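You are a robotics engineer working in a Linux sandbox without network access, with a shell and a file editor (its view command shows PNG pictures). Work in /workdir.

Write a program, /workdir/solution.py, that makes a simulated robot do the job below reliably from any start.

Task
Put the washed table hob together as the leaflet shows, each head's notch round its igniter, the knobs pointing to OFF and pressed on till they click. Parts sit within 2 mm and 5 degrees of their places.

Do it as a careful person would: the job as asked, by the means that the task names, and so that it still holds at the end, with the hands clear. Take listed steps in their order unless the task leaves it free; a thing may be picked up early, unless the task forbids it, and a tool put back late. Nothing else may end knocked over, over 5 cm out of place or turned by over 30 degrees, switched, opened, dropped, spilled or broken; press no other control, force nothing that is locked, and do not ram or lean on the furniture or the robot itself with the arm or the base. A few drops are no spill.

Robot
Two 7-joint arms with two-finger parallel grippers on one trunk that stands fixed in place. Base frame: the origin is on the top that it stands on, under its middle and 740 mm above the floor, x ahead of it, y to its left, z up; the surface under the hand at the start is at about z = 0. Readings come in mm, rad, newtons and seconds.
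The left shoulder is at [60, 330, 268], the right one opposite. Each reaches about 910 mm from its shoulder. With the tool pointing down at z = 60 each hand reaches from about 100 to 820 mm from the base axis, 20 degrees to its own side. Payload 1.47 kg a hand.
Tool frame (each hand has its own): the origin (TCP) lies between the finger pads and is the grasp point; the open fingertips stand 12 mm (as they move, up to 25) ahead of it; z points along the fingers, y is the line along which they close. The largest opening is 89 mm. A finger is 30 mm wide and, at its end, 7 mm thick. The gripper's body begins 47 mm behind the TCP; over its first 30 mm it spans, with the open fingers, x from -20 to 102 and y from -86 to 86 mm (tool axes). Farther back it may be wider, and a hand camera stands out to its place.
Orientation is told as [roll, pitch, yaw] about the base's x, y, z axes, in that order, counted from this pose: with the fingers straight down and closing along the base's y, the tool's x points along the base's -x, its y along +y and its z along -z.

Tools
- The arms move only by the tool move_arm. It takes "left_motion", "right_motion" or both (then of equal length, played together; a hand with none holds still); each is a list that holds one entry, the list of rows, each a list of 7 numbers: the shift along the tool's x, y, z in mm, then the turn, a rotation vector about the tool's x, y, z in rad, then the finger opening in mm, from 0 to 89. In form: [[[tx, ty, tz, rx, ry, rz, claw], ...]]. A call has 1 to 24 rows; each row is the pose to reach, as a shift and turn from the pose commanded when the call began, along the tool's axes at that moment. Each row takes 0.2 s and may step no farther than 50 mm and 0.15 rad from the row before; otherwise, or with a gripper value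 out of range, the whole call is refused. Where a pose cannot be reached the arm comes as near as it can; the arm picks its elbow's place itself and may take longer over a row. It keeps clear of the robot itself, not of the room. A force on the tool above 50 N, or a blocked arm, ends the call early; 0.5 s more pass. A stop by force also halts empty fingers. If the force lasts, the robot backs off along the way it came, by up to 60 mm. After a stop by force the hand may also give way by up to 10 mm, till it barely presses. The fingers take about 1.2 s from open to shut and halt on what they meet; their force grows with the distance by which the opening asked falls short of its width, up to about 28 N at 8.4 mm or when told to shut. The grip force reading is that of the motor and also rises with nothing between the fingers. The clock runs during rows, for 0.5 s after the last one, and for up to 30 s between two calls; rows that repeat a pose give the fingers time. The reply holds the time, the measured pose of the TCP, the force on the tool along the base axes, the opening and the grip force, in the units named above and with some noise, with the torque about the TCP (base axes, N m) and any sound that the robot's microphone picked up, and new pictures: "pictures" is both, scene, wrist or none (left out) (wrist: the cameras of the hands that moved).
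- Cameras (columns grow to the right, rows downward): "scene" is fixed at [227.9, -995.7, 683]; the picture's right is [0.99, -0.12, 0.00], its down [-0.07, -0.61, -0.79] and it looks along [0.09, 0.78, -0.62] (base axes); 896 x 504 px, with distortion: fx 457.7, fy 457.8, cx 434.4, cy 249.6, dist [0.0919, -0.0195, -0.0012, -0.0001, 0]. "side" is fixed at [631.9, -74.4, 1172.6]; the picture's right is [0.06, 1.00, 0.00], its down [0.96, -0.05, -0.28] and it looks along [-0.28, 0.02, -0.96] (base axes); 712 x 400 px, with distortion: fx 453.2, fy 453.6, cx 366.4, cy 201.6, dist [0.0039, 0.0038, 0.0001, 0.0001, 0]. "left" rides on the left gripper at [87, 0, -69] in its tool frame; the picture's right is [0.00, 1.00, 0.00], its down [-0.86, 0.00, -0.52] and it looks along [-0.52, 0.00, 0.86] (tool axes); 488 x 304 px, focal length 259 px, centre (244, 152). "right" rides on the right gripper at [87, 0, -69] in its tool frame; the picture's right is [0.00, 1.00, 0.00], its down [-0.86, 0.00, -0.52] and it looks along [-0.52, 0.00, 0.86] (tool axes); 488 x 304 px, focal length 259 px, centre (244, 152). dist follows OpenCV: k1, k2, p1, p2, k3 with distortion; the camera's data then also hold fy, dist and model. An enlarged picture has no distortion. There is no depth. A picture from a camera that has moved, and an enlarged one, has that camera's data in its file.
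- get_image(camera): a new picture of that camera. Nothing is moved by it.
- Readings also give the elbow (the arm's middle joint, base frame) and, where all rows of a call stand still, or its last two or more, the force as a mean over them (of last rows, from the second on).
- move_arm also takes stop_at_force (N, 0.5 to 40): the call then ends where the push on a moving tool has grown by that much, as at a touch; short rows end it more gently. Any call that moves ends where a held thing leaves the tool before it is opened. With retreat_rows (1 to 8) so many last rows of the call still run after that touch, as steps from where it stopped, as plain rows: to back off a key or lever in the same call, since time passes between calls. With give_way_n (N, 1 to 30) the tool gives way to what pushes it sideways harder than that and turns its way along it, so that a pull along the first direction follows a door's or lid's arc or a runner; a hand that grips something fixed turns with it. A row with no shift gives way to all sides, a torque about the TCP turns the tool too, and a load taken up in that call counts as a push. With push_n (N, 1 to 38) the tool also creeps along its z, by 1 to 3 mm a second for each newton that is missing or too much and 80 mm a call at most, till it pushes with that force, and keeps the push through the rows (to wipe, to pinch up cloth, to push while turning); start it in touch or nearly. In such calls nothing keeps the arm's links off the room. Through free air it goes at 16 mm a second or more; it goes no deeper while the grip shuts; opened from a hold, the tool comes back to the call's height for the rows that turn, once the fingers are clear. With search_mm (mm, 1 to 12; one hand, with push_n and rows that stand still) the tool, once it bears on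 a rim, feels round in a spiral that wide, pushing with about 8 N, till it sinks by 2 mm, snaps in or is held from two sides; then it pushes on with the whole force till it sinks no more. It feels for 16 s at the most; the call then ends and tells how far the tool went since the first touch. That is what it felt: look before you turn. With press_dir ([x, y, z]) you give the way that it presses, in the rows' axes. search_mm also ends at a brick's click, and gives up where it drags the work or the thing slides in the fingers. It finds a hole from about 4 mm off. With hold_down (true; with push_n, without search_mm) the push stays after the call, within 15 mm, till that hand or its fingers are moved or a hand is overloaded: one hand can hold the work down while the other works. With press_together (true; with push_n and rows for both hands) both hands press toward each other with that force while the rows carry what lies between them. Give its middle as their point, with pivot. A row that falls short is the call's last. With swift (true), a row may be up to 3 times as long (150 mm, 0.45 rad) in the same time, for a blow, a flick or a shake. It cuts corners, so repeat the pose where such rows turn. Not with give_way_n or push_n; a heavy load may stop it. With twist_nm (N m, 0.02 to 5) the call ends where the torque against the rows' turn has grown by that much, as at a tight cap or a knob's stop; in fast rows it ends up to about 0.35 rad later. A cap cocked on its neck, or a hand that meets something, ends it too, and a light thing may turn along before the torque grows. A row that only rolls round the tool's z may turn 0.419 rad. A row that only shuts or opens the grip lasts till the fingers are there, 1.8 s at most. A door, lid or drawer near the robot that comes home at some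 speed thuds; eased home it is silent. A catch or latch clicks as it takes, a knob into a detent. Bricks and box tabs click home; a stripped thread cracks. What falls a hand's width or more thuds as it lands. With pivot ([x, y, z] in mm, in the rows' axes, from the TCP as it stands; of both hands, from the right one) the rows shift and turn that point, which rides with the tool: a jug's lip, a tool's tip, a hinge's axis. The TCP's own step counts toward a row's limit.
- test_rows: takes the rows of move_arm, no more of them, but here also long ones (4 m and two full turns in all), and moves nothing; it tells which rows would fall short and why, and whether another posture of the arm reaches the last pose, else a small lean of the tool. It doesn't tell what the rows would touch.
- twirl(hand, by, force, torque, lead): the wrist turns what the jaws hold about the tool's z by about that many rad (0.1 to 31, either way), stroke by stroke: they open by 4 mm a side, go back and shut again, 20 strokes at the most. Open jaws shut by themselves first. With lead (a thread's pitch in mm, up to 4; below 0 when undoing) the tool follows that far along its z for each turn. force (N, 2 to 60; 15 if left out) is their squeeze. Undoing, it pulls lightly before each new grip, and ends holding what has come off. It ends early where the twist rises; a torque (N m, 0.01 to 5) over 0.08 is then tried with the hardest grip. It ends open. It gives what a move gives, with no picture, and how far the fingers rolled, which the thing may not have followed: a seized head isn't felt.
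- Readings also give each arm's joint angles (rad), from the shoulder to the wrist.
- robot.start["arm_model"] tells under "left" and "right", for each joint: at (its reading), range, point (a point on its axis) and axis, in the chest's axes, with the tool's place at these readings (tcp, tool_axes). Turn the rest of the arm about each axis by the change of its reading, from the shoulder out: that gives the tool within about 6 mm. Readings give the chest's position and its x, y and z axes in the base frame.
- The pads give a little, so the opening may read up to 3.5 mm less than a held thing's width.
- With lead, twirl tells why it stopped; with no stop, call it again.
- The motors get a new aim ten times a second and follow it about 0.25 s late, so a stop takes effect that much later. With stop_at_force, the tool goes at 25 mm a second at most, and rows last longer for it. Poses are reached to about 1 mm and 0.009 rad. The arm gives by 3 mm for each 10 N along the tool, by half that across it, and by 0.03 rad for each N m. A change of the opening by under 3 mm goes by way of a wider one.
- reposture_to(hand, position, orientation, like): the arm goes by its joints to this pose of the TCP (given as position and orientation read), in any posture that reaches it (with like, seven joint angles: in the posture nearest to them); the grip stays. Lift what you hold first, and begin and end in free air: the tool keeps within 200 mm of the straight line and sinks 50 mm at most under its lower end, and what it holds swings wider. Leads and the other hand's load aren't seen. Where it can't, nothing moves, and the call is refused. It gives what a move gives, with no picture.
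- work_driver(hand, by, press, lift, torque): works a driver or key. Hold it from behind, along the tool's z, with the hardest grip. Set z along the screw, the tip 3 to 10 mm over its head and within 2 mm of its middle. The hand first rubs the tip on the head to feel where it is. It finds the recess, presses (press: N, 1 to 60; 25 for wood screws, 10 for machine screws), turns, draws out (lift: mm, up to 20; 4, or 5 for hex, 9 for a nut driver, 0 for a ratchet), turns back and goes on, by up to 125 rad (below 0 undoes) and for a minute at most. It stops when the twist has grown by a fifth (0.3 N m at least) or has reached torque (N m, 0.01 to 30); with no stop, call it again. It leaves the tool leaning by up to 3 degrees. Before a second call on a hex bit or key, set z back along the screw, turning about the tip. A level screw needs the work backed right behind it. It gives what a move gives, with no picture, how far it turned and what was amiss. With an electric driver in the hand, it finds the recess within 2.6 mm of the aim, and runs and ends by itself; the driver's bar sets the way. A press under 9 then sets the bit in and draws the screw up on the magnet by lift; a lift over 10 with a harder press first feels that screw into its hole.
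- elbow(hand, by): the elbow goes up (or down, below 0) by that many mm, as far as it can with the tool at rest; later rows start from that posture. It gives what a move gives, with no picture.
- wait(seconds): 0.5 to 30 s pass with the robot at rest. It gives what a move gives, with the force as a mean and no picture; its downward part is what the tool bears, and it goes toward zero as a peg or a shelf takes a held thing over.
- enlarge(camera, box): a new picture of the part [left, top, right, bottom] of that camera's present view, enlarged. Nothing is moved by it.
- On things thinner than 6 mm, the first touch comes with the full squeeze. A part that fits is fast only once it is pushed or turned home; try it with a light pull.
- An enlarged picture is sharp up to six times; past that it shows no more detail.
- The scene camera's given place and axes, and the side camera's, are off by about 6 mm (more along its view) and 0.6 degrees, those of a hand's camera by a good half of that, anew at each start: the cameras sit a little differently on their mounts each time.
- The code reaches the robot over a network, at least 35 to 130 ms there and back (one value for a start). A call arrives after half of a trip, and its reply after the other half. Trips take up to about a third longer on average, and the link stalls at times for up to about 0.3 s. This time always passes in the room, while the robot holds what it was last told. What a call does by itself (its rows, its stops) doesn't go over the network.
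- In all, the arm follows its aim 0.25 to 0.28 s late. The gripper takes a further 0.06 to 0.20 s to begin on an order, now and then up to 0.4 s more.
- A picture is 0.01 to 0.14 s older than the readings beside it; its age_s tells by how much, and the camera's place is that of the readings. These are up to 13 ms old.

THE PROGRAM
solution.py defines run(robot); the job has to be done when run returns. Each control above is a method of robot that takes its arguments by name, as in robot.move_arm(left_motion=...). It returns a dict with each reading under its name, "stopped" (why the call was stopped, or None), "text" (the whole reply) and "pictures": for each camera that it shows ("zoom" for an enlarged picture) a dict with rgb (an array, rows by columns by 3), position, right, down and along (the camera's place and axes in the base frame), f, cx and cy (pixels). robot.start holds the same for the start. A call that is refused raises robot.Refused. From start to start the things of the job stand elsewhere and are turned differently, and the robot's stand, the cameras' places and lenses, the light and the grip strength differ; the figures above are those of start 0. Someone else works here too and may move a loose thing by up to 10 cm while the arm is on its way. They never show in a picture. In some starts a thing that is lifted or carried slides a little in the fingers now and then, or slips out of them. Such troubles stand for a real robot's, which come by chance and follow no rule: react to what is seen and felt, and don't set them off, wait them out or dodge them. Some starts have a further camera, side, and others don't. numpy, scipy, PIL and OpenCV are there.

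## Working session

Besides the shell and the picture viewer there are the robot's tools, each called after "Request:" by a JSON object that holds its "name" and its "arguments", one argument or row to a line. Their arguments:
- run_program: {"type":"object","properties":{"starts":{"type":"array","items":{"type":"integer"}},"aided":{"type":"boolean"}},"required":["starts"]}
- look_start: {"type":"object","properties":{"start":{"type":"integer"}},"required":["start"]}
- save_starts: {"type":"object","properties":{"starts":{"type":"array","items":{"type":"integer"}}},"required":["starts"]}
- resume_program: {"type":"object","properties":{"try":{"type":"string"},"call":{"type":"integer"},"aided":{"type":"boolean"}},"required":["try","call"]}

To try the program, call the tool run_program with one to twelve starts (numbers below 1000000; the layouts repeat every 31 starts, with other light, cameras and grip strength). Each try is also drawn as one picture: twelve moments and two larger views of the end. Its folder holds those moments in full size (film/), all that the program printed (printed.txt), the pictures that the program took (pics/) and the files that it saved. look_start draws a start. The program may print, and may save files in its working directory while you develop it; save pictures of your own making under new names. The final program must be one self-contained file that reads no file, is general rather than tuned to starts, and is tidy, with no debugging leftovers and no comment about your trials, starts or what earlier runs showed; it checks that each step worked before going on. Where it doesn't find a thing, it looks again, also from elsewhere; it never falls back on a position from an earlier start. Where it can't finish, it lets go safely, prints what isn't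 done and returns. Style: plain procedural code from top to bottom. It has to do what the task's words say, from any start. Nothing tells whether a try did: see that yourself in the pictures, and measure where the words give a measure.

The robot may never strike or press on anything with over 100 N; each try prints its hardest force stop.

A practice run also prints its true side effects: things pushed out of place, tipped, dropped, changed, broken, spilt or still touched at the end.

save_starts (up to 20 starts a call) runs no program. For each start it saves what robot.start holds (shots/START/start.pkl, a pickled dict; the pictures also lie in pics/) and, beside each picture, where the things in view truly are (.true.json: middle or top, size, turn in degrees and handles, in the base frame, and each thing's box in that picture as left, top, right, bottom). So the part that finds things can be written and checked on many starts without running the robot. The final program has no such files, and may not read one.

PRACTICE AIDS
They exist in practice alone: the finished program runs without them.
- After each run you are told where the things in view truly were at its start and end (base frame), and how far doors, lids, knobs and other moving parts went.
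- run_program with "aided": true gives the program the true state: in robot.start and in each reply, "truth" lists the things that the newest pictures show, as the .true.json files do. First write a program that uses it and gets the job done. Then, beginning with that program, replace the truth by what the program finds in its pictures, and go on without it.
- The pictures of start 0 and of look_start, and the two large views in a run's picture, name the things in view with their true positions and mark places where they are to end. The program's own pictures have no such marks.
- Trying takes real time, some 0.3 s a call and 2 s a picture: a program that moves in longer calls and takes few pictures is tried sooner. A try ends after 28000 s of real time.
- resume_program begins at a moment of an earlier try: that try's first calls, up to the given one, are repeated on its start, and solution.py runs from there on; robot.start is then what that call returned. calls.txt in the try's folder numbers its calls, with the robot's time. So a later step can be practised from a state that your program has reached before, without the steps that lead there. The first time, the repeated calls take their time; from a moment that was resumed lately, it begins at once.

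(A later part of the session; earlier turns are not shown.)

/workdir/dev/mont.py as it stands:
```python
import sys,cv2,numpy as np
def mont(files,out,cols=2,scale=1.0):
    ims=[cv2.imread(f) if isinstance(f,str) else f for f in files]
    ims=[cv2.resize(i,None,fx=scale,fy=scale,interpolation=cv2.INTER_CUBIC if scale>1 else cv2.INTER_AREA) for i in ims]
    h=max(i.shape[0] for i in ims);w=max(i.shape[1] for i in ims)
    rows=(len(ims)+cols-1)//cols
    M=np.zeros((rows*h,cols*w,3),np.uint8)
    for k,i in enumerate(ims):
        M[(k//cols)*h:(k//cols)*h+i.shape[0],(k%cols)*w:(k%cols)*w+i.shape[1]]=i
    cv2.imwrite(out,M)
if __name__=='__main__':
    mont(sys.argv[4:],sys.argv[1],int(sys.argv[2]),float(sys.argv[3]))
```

```bash
cd /workdir; cat > dev/lib0.py <<'E'
import numpy as np, cv2, pickle
from scipy.spatial.transform import Rotation as Rot
R0=np.diag([-1.,1.,-1.])
LAST={}
def rpy(o): return Rot.from_euler('xyz',o).as_matrix()@R0
def pose(h):
    r=LAST['r']; return np.array(r[h+'_position'],float), rpy(r[h+'_orientation'])
def keep(r):
    LAST['r']=r; return r
def goto(robot,h,p,R,w,step=45,astep=0.14,**kw):
    p=np.array(p,float)
    for it in range(6):
        p0,Rm=pose(h)
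        d=Rm.T@(p-p0); rv=Rot.from_matrix(Rm.T@R).as_rotvec()
        n=int(max(1,np.ceil(np.linalg.norm(d)/step),np.ceil(np.linalg.norm(rv)/astep)))
        rows=[[*map(float,d*k/n),*map(float,rv*k/n),float(w)] for k in range(1,min(n,24)+1)]
        r=keep(robot.move_arm(**{h+'_motion':[rows]},**kw))
        if r['stopped']: print('stopped',r['stopped']); break
        if n<=24: break
    return r
def look_from(c,target,yaw=0):
    """tool pose so that camera is at c and looks at target; picture's right is horizontal"""
    a=np.array(target,float)-c; a/=np.linalg.norm(a)
    right=np.array([-np.sin(yaw),np.cos(yaw),0]); right-=a*(right@a); right/=np.linalg.norm(right)
    down=np.cross(a,right)
    Cw=np.c_[right,down,a]
    Ct=np.c_[[0,1,0],[-.8568,0,-.5156],[-.5156,0,.8568]]
    R=Cw@np.linalg.inv(Ct)
    R=Rot.from_matrix(R).as_matrix()
    return np.array(c)-R@np.array([87,0,-69.]),R
def proj(pic,P):
    d=np.array(P,float)-pic['position']
    z=d@pic['along']
    return np.array([pic['cx']+pic['f']*(d@pic['right'])/z, pic['cy']+pic['f']*(d@pic['down'])/z])
def save(name,pic):
    cv2.imwrite(name+'.png',pic['rgb'][:,:,::-1])
E
cat dev/lib0.py > solution.py; cat >> solution.py <<'E'
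def run(robot):
    keep(robot.start)
    print(robot.start['truth'] if 'truth' in robot.start else None)
    print([m for m in dir(robot) if not m.startswith('__')])
    h='right'
    p,R=look_from(np.array([300,-190,380.]),[640,-225,140],yaw=np.radians(5))
    print(p,R)
    r=goto(robot,h,p,R,89,pictures='wrist'); print(r['text'])
    for b in ([60,0,430,304],[100,20,250,150],[240,20,390,150],[100,130,250,260],[240,130,390,260]):
        r=robot.enlarge(camera=h,box=b); print(r['text'])
        print({k:(v if k!='rgb' else v.shape) for k,v in r['pictures']['zoom'].items()})
E
```

```text
(no output)
```

Request:
{"name": "run_program", "arguments": {
  "starts": [0],
  "aided": true
}}

```text
start 0: the program ran to its end; ended at 2 s after 6 calls; force stops 0; side effects: none; picture: runs/004_start0/film.png
truly, at the start (base frame, mm): table hob body middle [277.0, -73.0, 40.0], turned -2.0 degrees; large spill dish middle [256.0, 232.0, 8.0], turned 64.0 degrees; large burner head middle [220.0, -599.0, 12.0], turned 9.0 degrees; large flame ring middle [327.0, 387.0, 6.0], turned 126.0 degrees; large burner cap middle [524.0, -576.0, 8.0], turned 88.0 degrees; large pan support middle [416.0, -390.0, 28.0], turned -54.0 degrees; small spill dish middle [210.0, -299.0, 8.0], turned 7.0 degrees; small burner head middle [428.0, 359.0, 12.0], turned -54.0 degrees; small flame ring middle [274.0, -444.0, 6.0], turned 66.0 degrees; small burner cap middle [214.0, 364.0, 8.0], turned 88.0 degrees; small pan support middle [442.0, 185.0, 28.0], turned -117.0 degrees; hob knob middle [675.0, 128.0, 14.0], turned -32.0 degrees; hob knob middle [614.0, -528.0, 14.0], turned 142.0 degrees; table hob leaflet middle [657.0, -225.0, 133.0], turned -82.0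 degrees
truly, at the end (base frame, mm): table hob body middle [277.0, -73.0, 40.0], turned -2.0 degrees; large spill dish middle [256.0, 232.0, 8.0], turned 64.0 degrees; large burner head middle [220.0, -599.0, 12.0], turned 9.0 degrees; large flame ring middle [327.0, 387.0, 6.0], turned 126.0 degrees; large burner cap middle [524.0, -576.0, 8.0], turned 88.0 degrees; large pan support middle [416.0, -390.0, 28.0], turned -54.0 degrees; small spill dish middle [210.0, -299.0, 8.0], turned 7.0 degrees; small burner head middle [428.0, 359.0, 12.0], turned -54.0 degrees; small flame ring middle [274.0, -444.0, 6.0], turned 66.0 degrees; small burner cap middle [214.0, 364.0, 8.0], turned 88.0 degrees; small pan support middle [442.0, 185.0, 28.0], turned -117.0 degrees; hob knob middle [675.0, 128.0, 14.0], turned -32.0 degrees; hob knob middle [614.0, -528.0, 14.0], turned 142.0 degrees; table hob leaflet middle [657.0, -225.0, 133.0], turned -82.0 degrees
.0]}]
['Refused', '_answer', '_n', 'start']
[ 407.22645909 -196.73853804  351.94507927] [[-9.16216523e-01  3.90395701e-02  3.98777124e-01]
 [-2.24216618e-04  9.95192032e-01 -9.79426795e-02]
 [-4.00683457e-01 -8.98261137e-02 -9.11802630e-01]]
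time_s: 1.4
left_position: [368.7, 131.7, 315.6]
left_orientation: [0.0, 0.0, 0.0]
left_wrist_force: [-0.5, -0.3, 0.4]
left_wrist_torque: [-0.01, 0.01, 0.01]
left_width: 88.8
left_grip_force: 0.0
left_joint angles: [1.068, -0.421, -0.405, 2.164, -0.166, 1.372, -2.414]
left_elbow: [40.8, 406.4, 555.3]
right_position: [407.2, -196.4, 351.8]
right_orientation: [-0.098, -0.408, 0.0]
right_wrist_force: [0.8, 0.5, -0.2]
right_wrist_torque: [-0.03, 0.0, -0.02]
right_width: 88.9
right_grip_force: 0.0
right_joint angles: [0.969, -0.66, -0.314, 2.335, -0.56, 1.225, -2.29]
right_elbow: [-5.0, -455.4, 528.2]
right joints allow a turn about the tool's z of: [6.283, -1.222]
chest position: [0.1, 0.1, 268.0]
chest axes: [[1.0, 0.0, 0.0], [0.0, 1.0, 0.0], [0.0, 0.0, 1.0]]
1.00 times; it has an f, cx and cy of its own
{'position': array([ 299.2, -189.6,  379.7]), 'right': array([ 0.0393,  0.9954, -0.0882]), 'down': array([0.5812, 0.0491, 0.8122]), 'along': array([ 0.8127, -0.0832, -0.5766]), 'f': 258.7, 'cx': 244.0, 'cy': 152.0, 'age_s': 0.115, 'rgb': (304, 488, 3)}
2.34 times; it has an f, cx and cy of its own
{'position': array([ 299.2, -189.6,  379.7]), 'right': array([ 0.0393,  0.9954, -0.0881]), 'down': array([0.5809, 0.049 , 0.8124]), 'along': array([ 0.8129, -0.0831, -0.5763]), 'f': 604.9, 'cx': 405.4, 'cy': 308.7, 'age_s': 0.108, 'rgb': (304, 488, 3)}
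2.34 times; it has an f, cx and cy of its own
{'position': array([ 299.2, -189.6,  379.7]), 'right': array([ 0.0393,  0.9954, -0.088 ]), 'down': array([0.5808, 0.049 , 0.8125]), 'along': array([ 0.8131, -0.0831, -0.5762]), 'f': 604.9, 'cx': 78.0, 'cy': 308.7, 'age_s': 0.101, 'rgb': (304, 488, 3)}
2.34 times; it has an f, cx and cy of its own
{'position': array([ 299.1, -189.6,  379.7]), 'right': array([ 0.0393,  0.9954, -0.088 ]), 'down': array([0.5807, 0.049 , 0.8126]), 'along': array([ 0.8131, -0.083 , -0.5761]), 'f': 604.9, 'cx': 405.4, 'cy': 51.4, 'age_s': 0.104, 'rgb': (304, 488, 3)}
2.34 times; it has an f, cx and cy of its own
{'position': array([ 299.1, -189.6,  379.7]), 'right': array([ 0.0392,  0.9954, -0.088 ]), 'down': array([0.5807, 0.049 , 0.8126]), 'along': array([ 0.8131, -0.0829, -0.5761]), 'f': 604.9, 'cx': 78.0, 'cy': 51.4, 'age_s': 0.097, 'rgb': (304, 488, 3)}
```

```bash
cd /workdir; ls -R runs/004_start0; cat runs/004_start0/calls.txt; python3 dev/mont.py view/a.png 2 1.8 runs/004_start0/pics/*zoom.png
```

```text
runs/004_start0:
calls.txt
film
film.png
pics
printed.txt
solution.py

runs/004_start0/film:
00_0s.png
01_0s.png
02_0s.png
03_0s.png
04_0s.png
05_0s.png
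06_2s.png
07_2s.png
08_2s.png
09_2s.png
10_2s.png
11_2s.png

runs/004_start0/pics:
000_left.json
000_left.png
000_right.json
000_right.png
000_scene.json
000_scene.png
000_side.json
000_side.png
001_right.json
001_right.png
002_zoom.json
002_zoom.png
003_zoom.json
003_zoom.png
004_zoom.json
004_zoom.png
005_zoom.json
005_zoom.png
006_zoom.json
006_zoom.png
1 1.4 s move_arm
2 1.5 s enlarge
3 1.6 s enlarge
4 1.6 s enlarge
5 1.7 s enlarge
6 1.8 s enlarge
```

View /workdir/view/a.png

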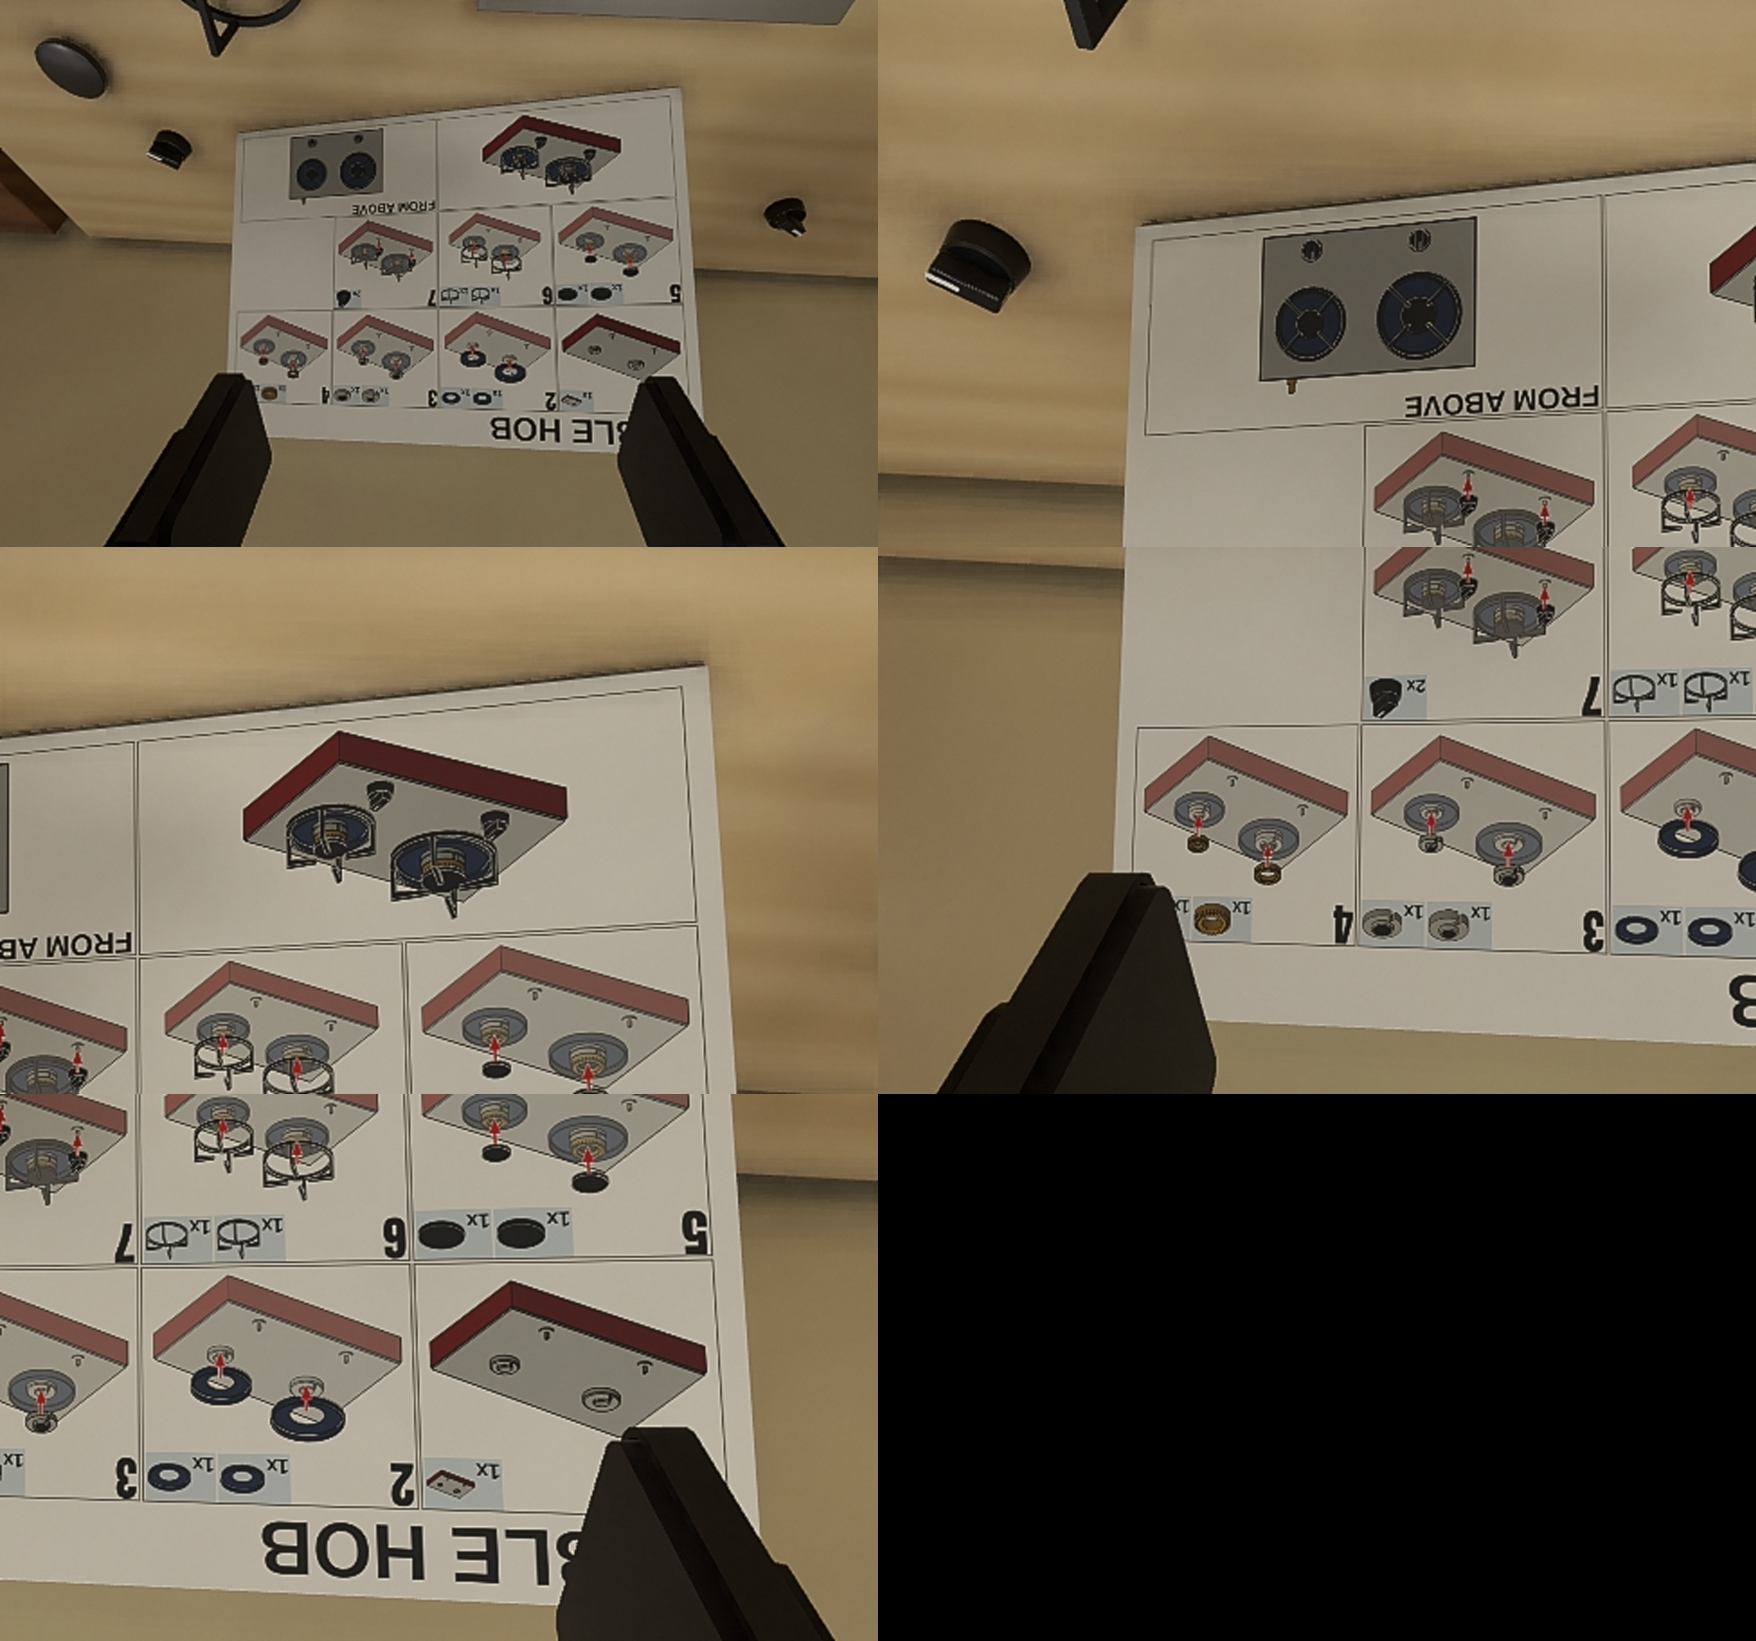

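```bash
cd /workdir; cat dev/lib0.py > solution.py; cat >> solution.py <<'E'
def zoom_at(robot,h,pic,P,half_mm):
    uv=proj(pic,P); d=(np.array(P)-pic['position'])@pic['along']
    hh=half_mm*pic['f']/d
    b=[uv[0]-hh*1.6,uv[1]-hh,uv[0]+hh*1.6,uv[1]+hh]
    b=[int(round(x)) for x in b]
    b=[max(0,b[0]),max(0,b[1]),min(488,b[2]),min(304,b[3])]
    r=robot.enlarge(camera=h,box=b)
    return r['pictures']['zoom']
def view(robot,h,P,dist,tilt,yaw,half,name):
    P=np.array(P,float); t=np.radians(tilt); y=np.radians(yaw)
    c=P+dist*np.array([-np.sin(t)*np.cos(y),-np.sin(t)*np.sin(y),np.cos(t)])
    p,R=look_from(c,P,y)
    r=goto(robot,h,p,R,89,pictures='wrist')
    print(name,np.round(p),r[h+'_position'],r[h+'_joint angles'])
    z=zoom_at(robot,h,r['pictures'][h],P,half)
    save(name,z); pickle.dump(z,open(name+'.pkl','wb'))
def run(robot):
    keep(robot.start)
    h='right'
    view(robot,h,[650,-330,60],330,50,0,70,'leaf_above')
    view(robot,h,[640,-150,60],330,50,0,70,'leaf_done')
    view(robot,h,[277,-73,80],330,0,0,180,'hob')
    view(robot,h,[360,-45,90],200,0,0,35,'b1_top')
    view(robot,h,[360,-45,90],200,50,0,35,'b1_obl')
    view(robot,h,[360,-165,90],200,0,0,45,'s1_top')
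    view(robot,h,[360,-165,90],200,50,0,25,'s1_obl')
    view(robot,h,[195,-45,90],200,0,0,35,'b2_top')
    view(robot,h,[195,-165,90],200,0,0,45,'s2_top')
    for n,P,half in (('Sdish',[210,-299,8],60),('Sring',[274,-444,6],28),('Lhead',[220,-599,12],35),('Lsup',[416,-390,28],80),('Lcap',[524,-576,8],35),('knob',[614,-528,14],25)):
        view(robot,h,P,250,0,0 if n!='Lhead' else -40,half,n+'_top')
        view(robot,h,P,250,50,0 if n!='Lhead' else -40,half,n+'_obl')
E
```

```text
(no output)
```

Request:
{"name": "run_program", "arguments": {
  "starts": [0]
}}

```text
start 0: the program ran to its end; ended at 43 s after 42 calls; force stops 0; side effects: none; picture: runs/005_start0/film.png
truly, at the start (base frame, mm): table hob body middle [277.0, -73.0, 40.0], turned -2.0 degrees; large spill dish middle [256.0, 232.0, 8.0], turned 64.0 degrees; large burner head middle [220.0, -599.0, 12.0], turned 9.0 degrees; large flame ring middle [327.0, 387.0, 6.0], turned 126.0 degrees; large burner cap middle [524.0, -576.0, 8.0], turned 88.0 degrees; large pan support middle [416.0, -390.0, 28.0], turned -54.0 degrees; small spill dish middle [210.0, -299.0, 8.0], turned 7.0 degrees; small burner head middle [428.0, 359.0, 12.0], turned -54.0 degrees; small flame ring middle [274.0, -444.0, 6.0], turned 66.0 degrees; small burner cap middle [214.0, 364.0, 8.0], turned 88.0 degrees; small pan support middle [442.0, 185.0, 28.0], turned -117.0 degrees; hob knob middle [675.0, 128.0, 14.0], turned -32.0 degrees; hob knob middle [614.0, -528.0, 14.0], turned 142.0 degrees; table hob leaflet middle [657.0, -225.0, 133.0], turned -82.0 degrees
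truly, at the end (base frame, mm): table hob body middle [277.0, -73.0, 40.0], turned -2.0 degrees; large spill dish middle [256.0, 232.0, 8.0], turned 64.0 degrees; large burner head middle [220.0, -599.0, 12.0], turned 9.0 degrees; large flame ring middle [327.0, 387.0, 6.0], turned 126.0 degrees; large burner cap middle [524.0, -576.0, 8.0], turned 88.0 degrees; large pan support middle [416.0, -390.0, 28.0], turned -54.0 degrees; small spill dish middle [210.0, -299.0, 8.0], turned 7.0 degrees; small burner head middle [428.0, 359.0, 12.0], turned -54.0 degrees; small flame ring middle [274.0, -444.0, 6.0], turned 66.0 degrees; small burner cap middle [214.0, 364.0, 8.0], turned 88.0 degrees; small pan support middle [442.0, 185.0, 28.0], turned -117.0 degrees; hob knob middle [675.0, 128.0, 14.0], turned -32.0 degrees; hob knob middle [614.0, -528.0, 14.0], turned 142.0 degrees; table hob leaflet middle [657.0, -225.0, 133.0], turned -82.0 degrees
leaf_above [ 502. -330.  235.] [501.4, -331.2, 235.6] [0.934, -0.489, -0.869, 2.417, -0.555, 0.789, -2.735]
leaf_done [ 492. -150.  235.] [492.7, -149.0, 234.2] [1.089, -0.244, -0.613, 2.328, -0.44, 0.756, -2.388]
hob [316. -73. 306.] [315.8, -72.4, 306.2] [1.264, -0.056, -0.661, 1.873, 0.269, 1.752, -2.538]
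b1_top [399. -45. 186.] [398.7, -46.0, 185.9] [1.143, 0.401, -0.703, 1.74, 0.466, 1.621, -2.829]
b1_obl [311. -45. 182.] [311.8, -44.3, 179.9] [1.349, -0.389, -0.377, 2.602, -0.59, 0.798, -1.765]
s1_top [ 399. -165.  186.] [397.7, -165.6, 187.1] [1.304, 0.274, -1.044, 1.965, 0.344, 1.587, -3.023]
s1_obl [ 311. -165.  182.] [312.7, -165.1, 182.0] [1.112, -0.815, -0.403, 2.861, -0.682, 0.927, -1.96]
b2_top [234. -45. 186.] [233.0, -44.1, 186.9] [1.628, -0.157, -0.826, 2.297, 0.283, 1.34, -2.433]
s2_top [ 234. -165.  186.] [233.6, -165.8, 185.9] [1.398, -0.534, -0.826, 2.527, -0.026, 1.419, -2.398]
Sdish_top [ 249. -299.  154.] [249.9, -298.5, 154.1] [1.131, -0.686, -0.972, 2.618, -0.332, 1.513, -2.594]
Sdish_obl [ 123. -299.  132.] [213.9, -298.2, 147.9] [0.86, -1.052, -0.688, 2.889, -0.438, 1.482, -2.489]
Sring_top [ 313. -444.  152.] [313.0, -445.4, 152.2] [1.199, -0.663, -1.361, 2.335, -0.59, 1.625, -2.887]
Sring_obl [ 187. -444.  130.] [206.0, -443.2, 133.1] [0.127, -2.019, -0.988, 3.098, -1.025, 1.841, -3.065]
Lhead_top [ 250. -624.  158.] [248.9, -623.9, 158.1] [0.965, -1.182, -1.431, 2.005, -0.869, 1.99, -2.539]
Lhead_obl [ 153. -543.  136.] [154.8, -543.1, 135.0] [-0.379, -1.937, -1.119, 3.087, -1.225, 1.639, -2.889]
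Lsup_top [ 455. -390.  174.] [453.6, -390.8, 174.0] [1.932, -0.834, -1.712, 1.803, -0.625, 1.806, -2.7]
Lsup_obl [ 329. -390.  152.] [329.7, -389.7, 152.4] [0.592, -1.398, -0.967, 2.99, -1.117, 1.189, -2.642]
Lcap_top [ 563. -576.  154.] [558.9, -571.2, 153.0] [2.244, -1.395, -1.431, 0.935, -1.457, 2.311, -3.058]
Lcap_obl [ 437. -576.  132.] [435.7, -577.9, 131.6] [1.038, -1.772, -1.292, 2.388, -1.597, 1.59, -2.89]
knob_top [ 653. -528.  160.] [616.5, -535.6, 156.1] [2.403, -1.41, -1.356, 0.785, -1.573, 2.234, -3.063]
knob_obl [ 527. -528.  138.] [526.7, -527.4, 136.0] [1.388, -1.751, -1.279, 2.22, -1.686, 1.609, -2.73]
```

```bash
cd /workdir; ls runs/005_start0; cd runs/005_start0; python3 ../../dev/mont.py ../../view/a.png 3 1.3 leaf_above.png leaf_done.png hob.png b1_top.png b1_obl.png b2_top.png s1_top.png s1_obl.png s2_top.png;  python3 ../../dev/mont.py ../../view/b.png 4 1 {Sdish,Sring,Lhead,Lsup,Lcap,knob}_{top,obl}.png
```

```text
Lcap_obl.pkl
Lcap_obl.png
Lcap_top.pkl
Lcap_top.png
Lhead_obl.pkl
Lhead_obl.png
Lhead_top.pkl
Lhead_top.png
Lsup_obl.pkl
Lsup_obl.png
Lsup_top.pkl
Lsup_top.png
Sdish_obl.pkl
Sdish_obl.png
Sdish_top.pkl
Sdish_top.png
Sring_obl.pkl
Sring_obl.png
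Sring_top.pkl
Sring_top.png
b1_obl.pkl
b1_obl.png
b1_top.pkl
b1_top.png
b2_top.pkl
b2_top.png
calls.txt
film
film.png
hob.pkl
hob.png
knob_obl.pkl
knob_obl.png
knob_top.pkl
knob_top.png
leaf_above.pkl
leaf_above.png
leaf_done.pkl
leaf_done.png
pics
printed.txt
s1_obl.pkl
s1_obl.png
s1_top.pkl
s1_top.png
s2_top.pkl
s2_top.png
solution.py
```

View /workdir/view/a.png

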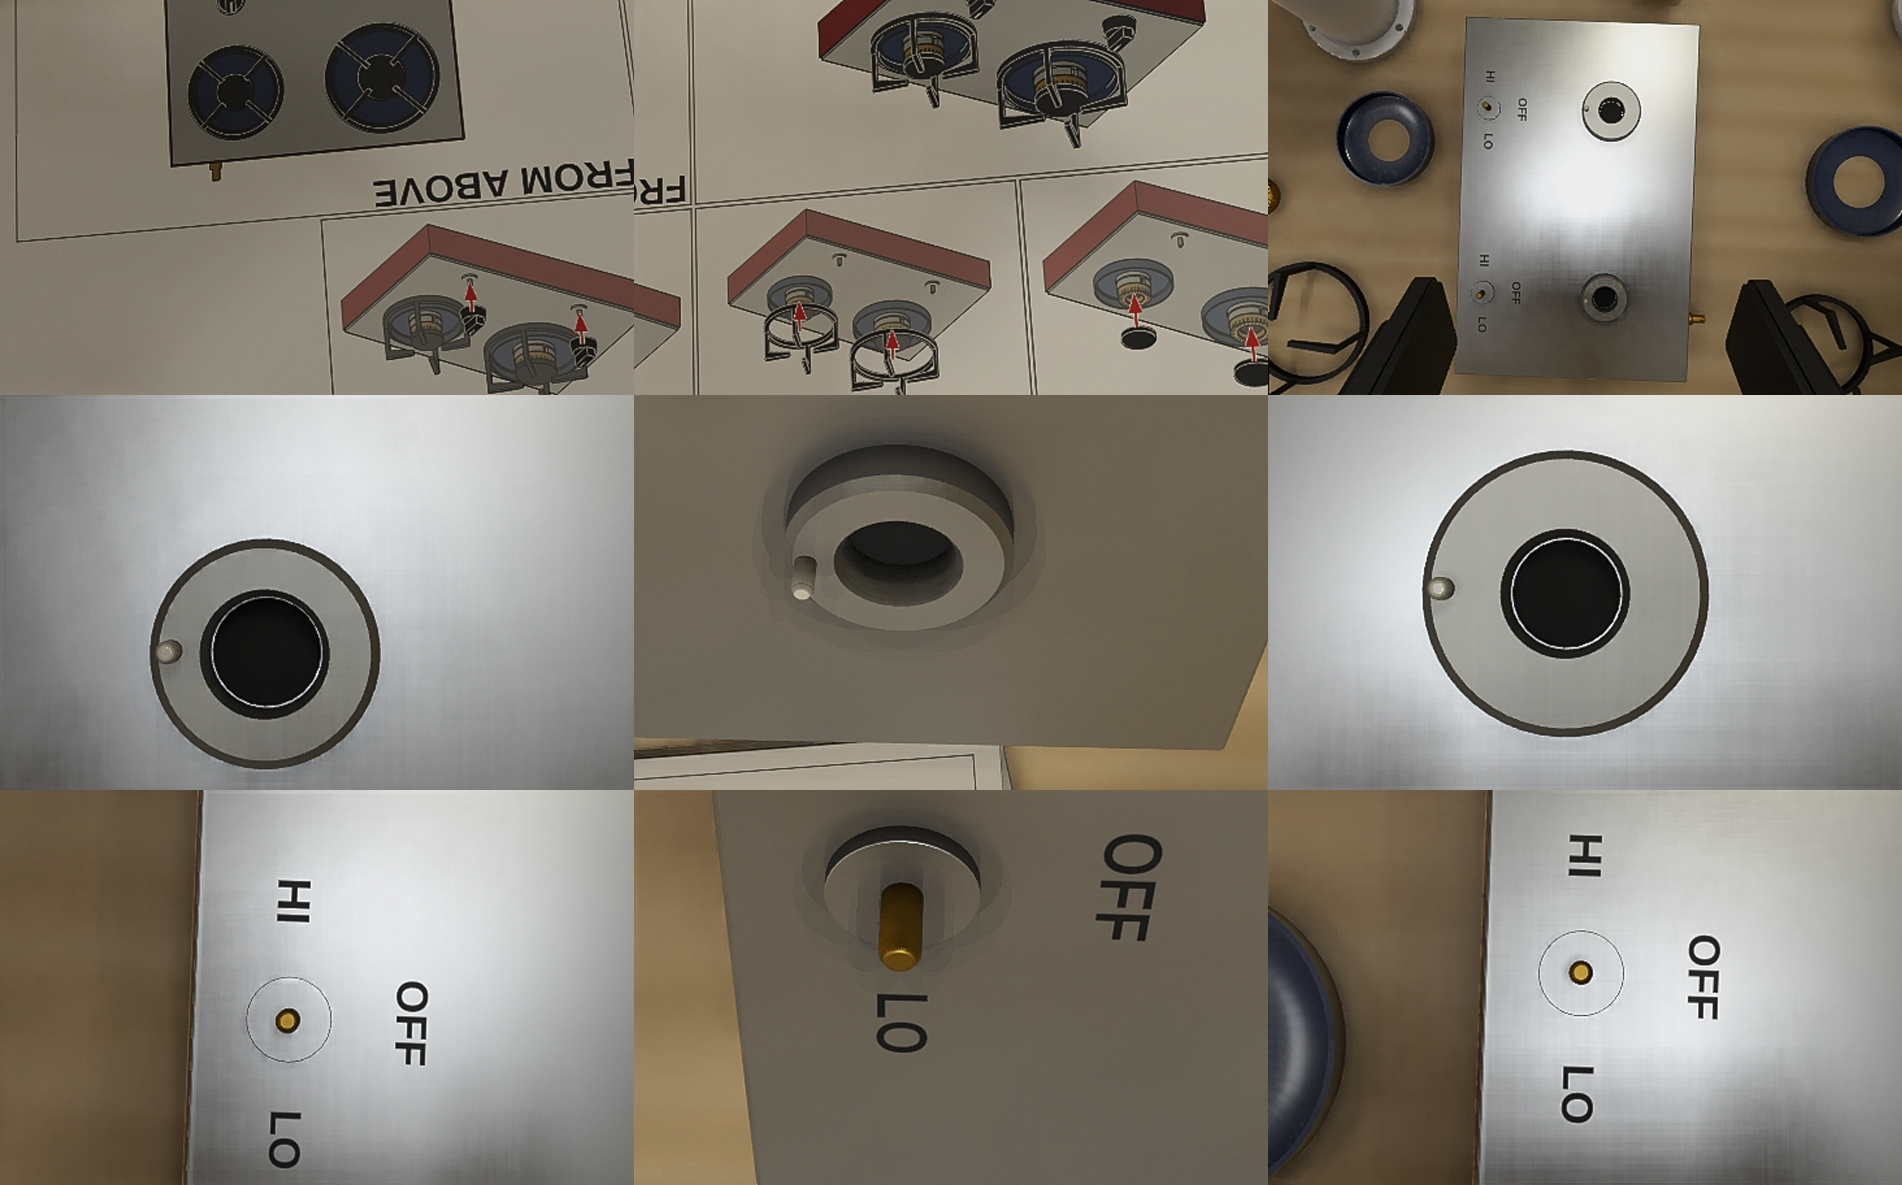

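View /workdir/view/b.png

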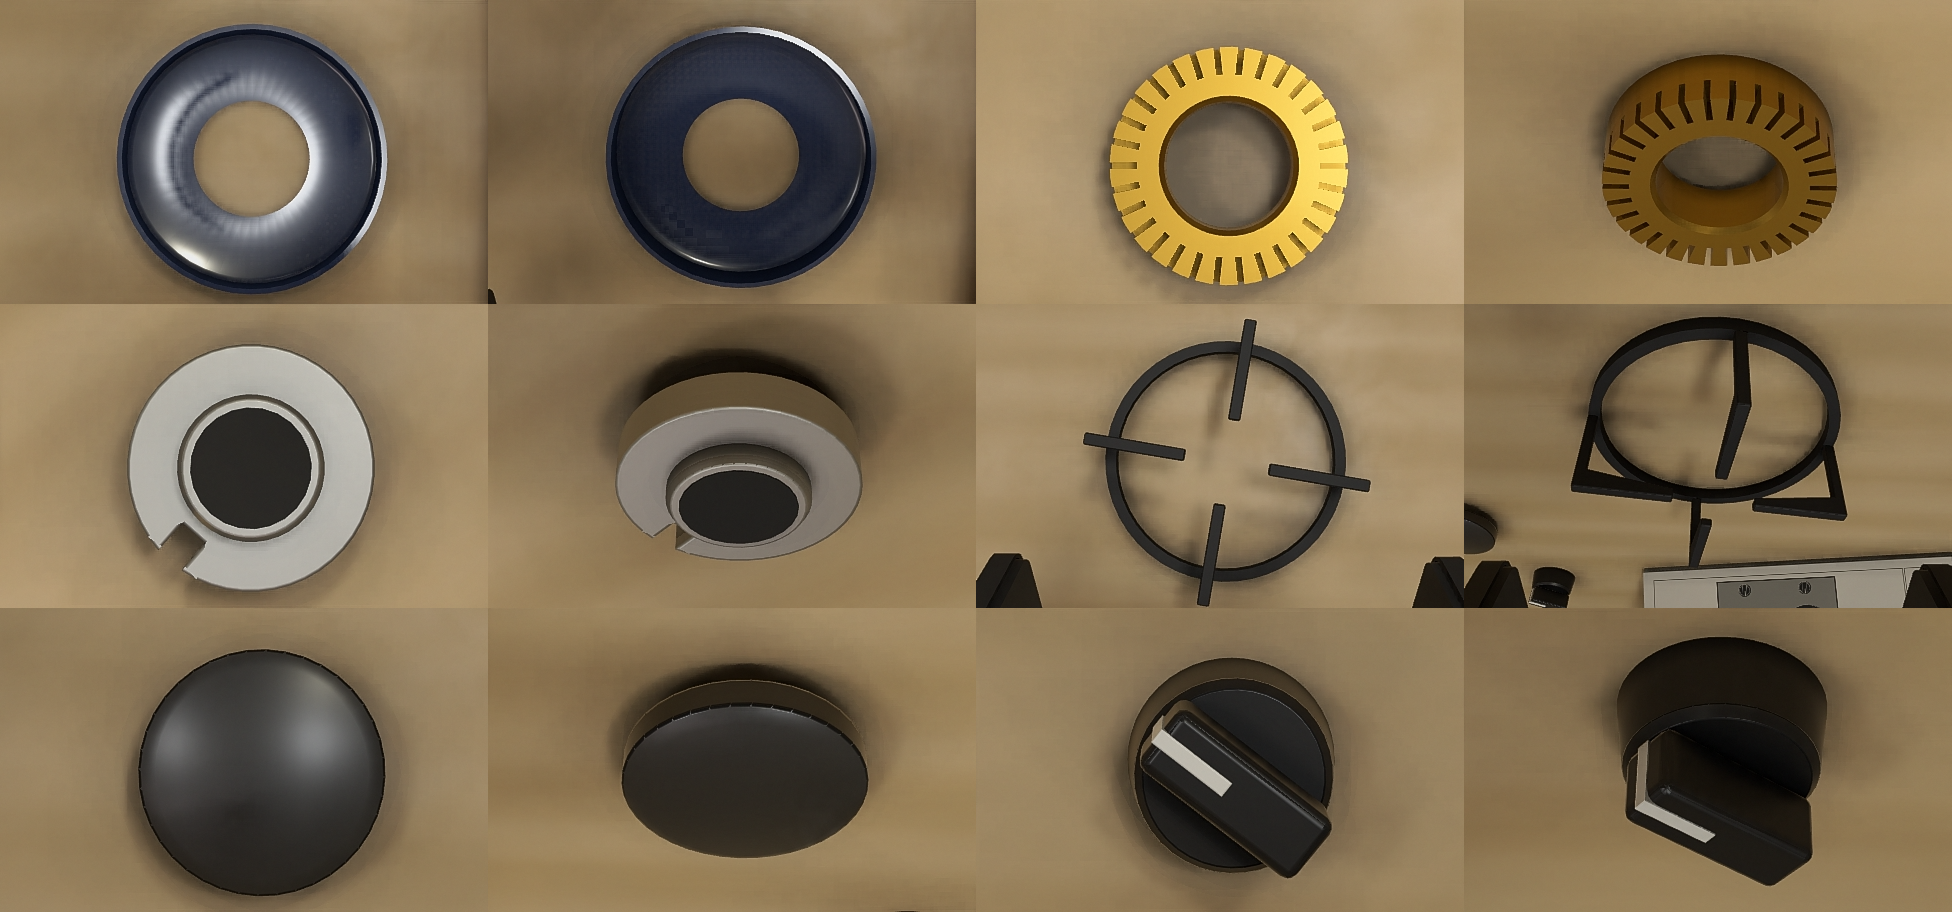

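```bash
cd /workdir; cat dev/lib0.py > solution.py; cat >> solution.py <<'E'
import time
def yawR(y): return Rot.from_euler('z',y).as_matrix()@R0
def show(r,h): print(r['time_s'],r[h+'_position'],r[h+'_orientation'],r[h+'_joint angles'],r[h+'_elbow'],r['stopped'])
def run(robot):
    keep(robot.start)
    t0=time.time()
    r=robot.test_rows(right_motion=[[[0,0,100,0,0,0,89],[300,-150,250,0,0,0,89],[-600,0,0,0,0,0,89],[0,0,0,0,0,-3,89]]]); print(r); print(time.time()-t0)
    r=robot.test_rows(right_motion=[[[0,0,100,0,0,0,89]]]); print(r); print(time.time()-t0)
    r=robot.test_rows(right_motion=[[[0,300,0,0,0,0,89]]]); print(r); print(time.time()-t0)
    r=keep(robot.reposture_to(hand='right',position=[400,-330,300],orientation=[0,0,1.57],like=[0,-0.3,0,1.9,0,1.5,1.57])); print(r['text']); print(time.time()-t0)
    h='right'
    for P,y in (([400,-330,200],1.57),([400,-100,200],2.2),([250,-550,200],0.7),([100,-650,200],0.0),([400,-330,200],1.57),([400,-330,200],3.0),([400,-330,200],4.7),([400,-330,200],3.0),([400,-330,200],1.57)):
        r=goto(robot,h,P,yawR(y),89); show(r,h)
    print(time.time()-t0)
    for P in ([420,-300,180],[420,-300,150],[421,-300,150],[421,-301,150],[420.5,-300.5,150]):
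        print('target',P)
        for k in range(4):
            r=goto(robot,h,P,yawR(1.57),89); show(r,h)
    print(time.time()-t0)
    # look at the right hand with the left camera
    r=goto(robot,'right',[380,-120,260],yawR(1.57),89); show(r,'right')
    p,R=look_from(np.array([380,230,380.]),[380,-120,300],yaw=-np.pi/2)
    r=keep(robot.reposture_to(hand='left',position=list(map(float,p)),orientation=list(map(float,Rot.from_matrix(R@R0).as_euler('xyz'))))); show(r,'left')
    k=0
    for y,w in ((1.57,89),(1.57,40),(1.57,0),(3.14,89),(3.14,0)):
        r=goto(robot,'right',[380,-120,260],yawR(y),w); r=goto(robot,'right',[380,-120,260],yawR(y),w); show(r,'right'); print(r['right_width'],r['right_grip_force'])
        pic=robot.get_image(camera='left')['pictures']['left']
        uv=proj(pic,[380,-120,280])
        z=robot.enlarge(camera='left',box=[int(uv[0]-80),int(uv[1]-50),int(uv[0]+80),int(uv[1]+50)])['pictures']['zoom']
        pickle.dump((pic,z,pose('right')),open(f'hand{k}.pkl','wb')); save(f'hand{k}',pic); save(f'handz{k}',z); k+=1
    print(time.time()-t0)
E
```

```text
(no output)
```

Request:
{"name": "run_program", "arguments": {
  "starts": [0]
}}

```text
start 0: the program ran to its end; ended at 64 s after 55 calls; force stops 0; side effects: none; picture: runs/006_start0/film.png
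truly, at the start (base frame, mm): table hob body middle [277.0, -73.0, 40.0], turned -2.0 degrees; large spill dish middle [256.0, 232.0, 8.0], turned 64.0 degrees; large burner head middle [220.0, -599.0, 12.0], turned 9.0 degrees; large flame ring middle [327.0, 387.0, 6.0], turned 126.0 degrees; large burner cap middle [524.0, -576.0, 8.0], turned 88.0 degrees; large pan support middle [416.0, -390.0, 28.0], turned -54.0 degrees; small spill dish middle [210.0, -299.0, 8.0], turned 7.0 degrees; small burner head middle [428.0, 359.0, 12.0], turned -54.0 degrees; small flame ring middle [274.0, -444.0, 6.0], turned 66.0 degrees; small burner cap middle [214.0, 364.0, 8.0], turned 88.0 degrees; small pan support middle [442.0, 185.0, 28.0], turned -117.0 degrees; hob knob middle [675.0, 128.0, 14.0], turned -32.0 degrees; hob knob middle [614.0, -528.0, 14.0], turned 142.0 degrees; table hob leaflet middle [657.0, -225.0, 133.0], turned -82.0 degrees
truly, at the end (base frame, mm): table hob body middle [277.0, -73.0, 40.0], turned -2.0 degrees; large spill dish middle [256.0, 232.0, 8.0], turned 64.0 degrees; large burner head middle [220.0, -599.0, 12.0], turned 9.0 degrees; large flame ring middle [327.0, 387.0, 6.0], turned 126.0 degrees; large burner cap middle [524.0, -576.0, 8.0], turned 88.0 degrees; large pan support middle [416.0, -390.0, 28.0], turned -54.0 degrees; small spill dish middle [210.0, -299.0, 8.0], turned 7.0 degrees; small burner head middle [428.0, 359.0, 12.0], turned -54.0 degrees; small flame ring middle [274.0, -444.0, 6.0], turned 66.0 degrees; small burner cap middle [214.0, 364.0, 8.0], turned 88.0 degrees; small pan support middle [442.0, 185.0, 28.0], turned -117.0 degrees; hob knob middle [675.0, 128.0, 14.0], turned -32.0 degrees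; hob knob middle [614.0, -528.0, 14.0], turned 142.0 degrees; table hob leaflet middle [657.0, -225.0, 133.0], turned -82.0 degrees
0.0, 1.564] [-0.316, -0.276, 0.394, 2.545, 0.138, 0.857, 1.552] [34.1, -301.8, 560.5] None
37.3 [420.5, -298.8, 150.1] [0.0, 0.0, 1.573] [-0.314, -0.274, 0.396, 2.545, 0.138, 0.855, 1.546] [34.1, -301.8, 560.5] None
38.0 [421.5, -300.3, 149.9] [0.0, 0.0, 1.573] [-0.318, -0.271, 0.393, 2.541, 0.136, 0.855, 1.543] [33.3, -299.8, 564.9] None
38.8 [420.5, -300.3, 150.0] [0.0, 0.0, 1.564] [-0.318, -0.274, 0.394, 2.545, 0.138, 0.855, 1.552] [35.1, -299.8, 564.4] None
target [421, -301, 150]
39.6 [421.5, -301.5, 149.9] [0.0, 0.0, 1.573] [-0.318, -0.271, 0.391, 2.541, 0.134, 0.855, 1.541] [37.2, -300.6, 562.7] None
40.4 [421.7, -300.4, 149.9] [0.0, 0.0, 1.573] [-0.316, -0.271, 0.394, 2.541, 0.136, 0.855, 1.545] [37.2, -300.6, 562.7] None
41.1 [420.4, -301.3, 149.9] [0.0, 0.0, 1.564] [-0.318, -0.274, 0.393, 2.545, 0.138, 0.855, 1.55] [33.3, -300.3, 563.8] None
41.9 [421.5, -301.5, 149.9] [0.0, 0.0, 1.573] [-0.318, -0.271, 0.391, 2.541, 0.134, 0.855, 1.541] [36.6, -301.5, 560.6] None
target [420.5, -300.5, 150]
42.7 [420.4, -299.9, 149.6] [0.0, 0.0, 1.573] [-0.314, -0.274, 0.393, 2.545, 0.138, 0.855, 1.543] [34.0, -300.0, 564.0] None
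43.5 [420.2, -300.1, 150.6] [0.0, 0.0, 1.564] [-0.316, -0.276, 0.394, 2.543, 0.138, 0.859, 1.552] [34.4, -302.8, 561.9] None
44.2 [420.5, -301.1, 149.7] [0.0, 0.0, 1.572] [-0.316, -0.274, 0.391, 2.546, 0.138, 0.855, 1.541] [35.0, -302.6, 563.4] None
45.0 [420.3, -299.8, 150.8] [0.0, 0.0, 1.572] [-0.314, -0.276, 0.393, 2.543, 0.138, 0.859, 1.543] [35.0, -302.6, 563.4] None
47.01393008232117
46.6 [380.4, -119.7, 260.4] [0.0, 0.002, 1.571] [-0.138, -0.393, 0.628, 2.257, 0.241, 1.218, 1.941] [-5.1, -287.9, 553.4] None
51.7 [379.7, 119.7, 394.2] [0.002, -0.804, -1.574] [-0.229, -0.557, 0.255, 2.255, 0.942, 1.496, 1.447] [-50.1, 293.4, 541.6] None
53.2 [379.7, -120.3, 260.8] [-0.002, -0.001, 1.566] [-0.138, -0.398, 0.627, 2.262, 0.244, 1.216, 1.943] [-10.9, -291.1, 556.3] None
88.9 0.0
55.4 [380.1, -120.2, 259.6] [-0.001, 0.007, 1.574] [-0.138, -0.393, 0.632, 2.258, 0.236, 1.216, 1.941] [-7.7, -287.8, 556.7] None
40.3 0.0
57.6 [380.4, -120.1, 259.5] [0.006, -0.002, 1.566] [-0.138, -0.389, 0.627, 2.257, 0.244, 1.22, 1.943] [-6.3, -290.0, 554.6] None
0.1 21.5
61.5 [380.2, -120.3, 260.2] [-0.002, 0.002, 3.135] [0.129, -0.344, 0.4, 2.265, 0.141, 1.196, 0.461] [5.1, -319.0, 557.7] None
89.1 0.1
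63.7 [380.1, -120.1, 259.7] [-0.004, -0.007, 3.136] [0.129, -0.337, 0.396, 2.26, 0.145, 1.201, 0.457] [3.5, -315.8, 560.7] None
0.2 21.0
81.58539271354675
```

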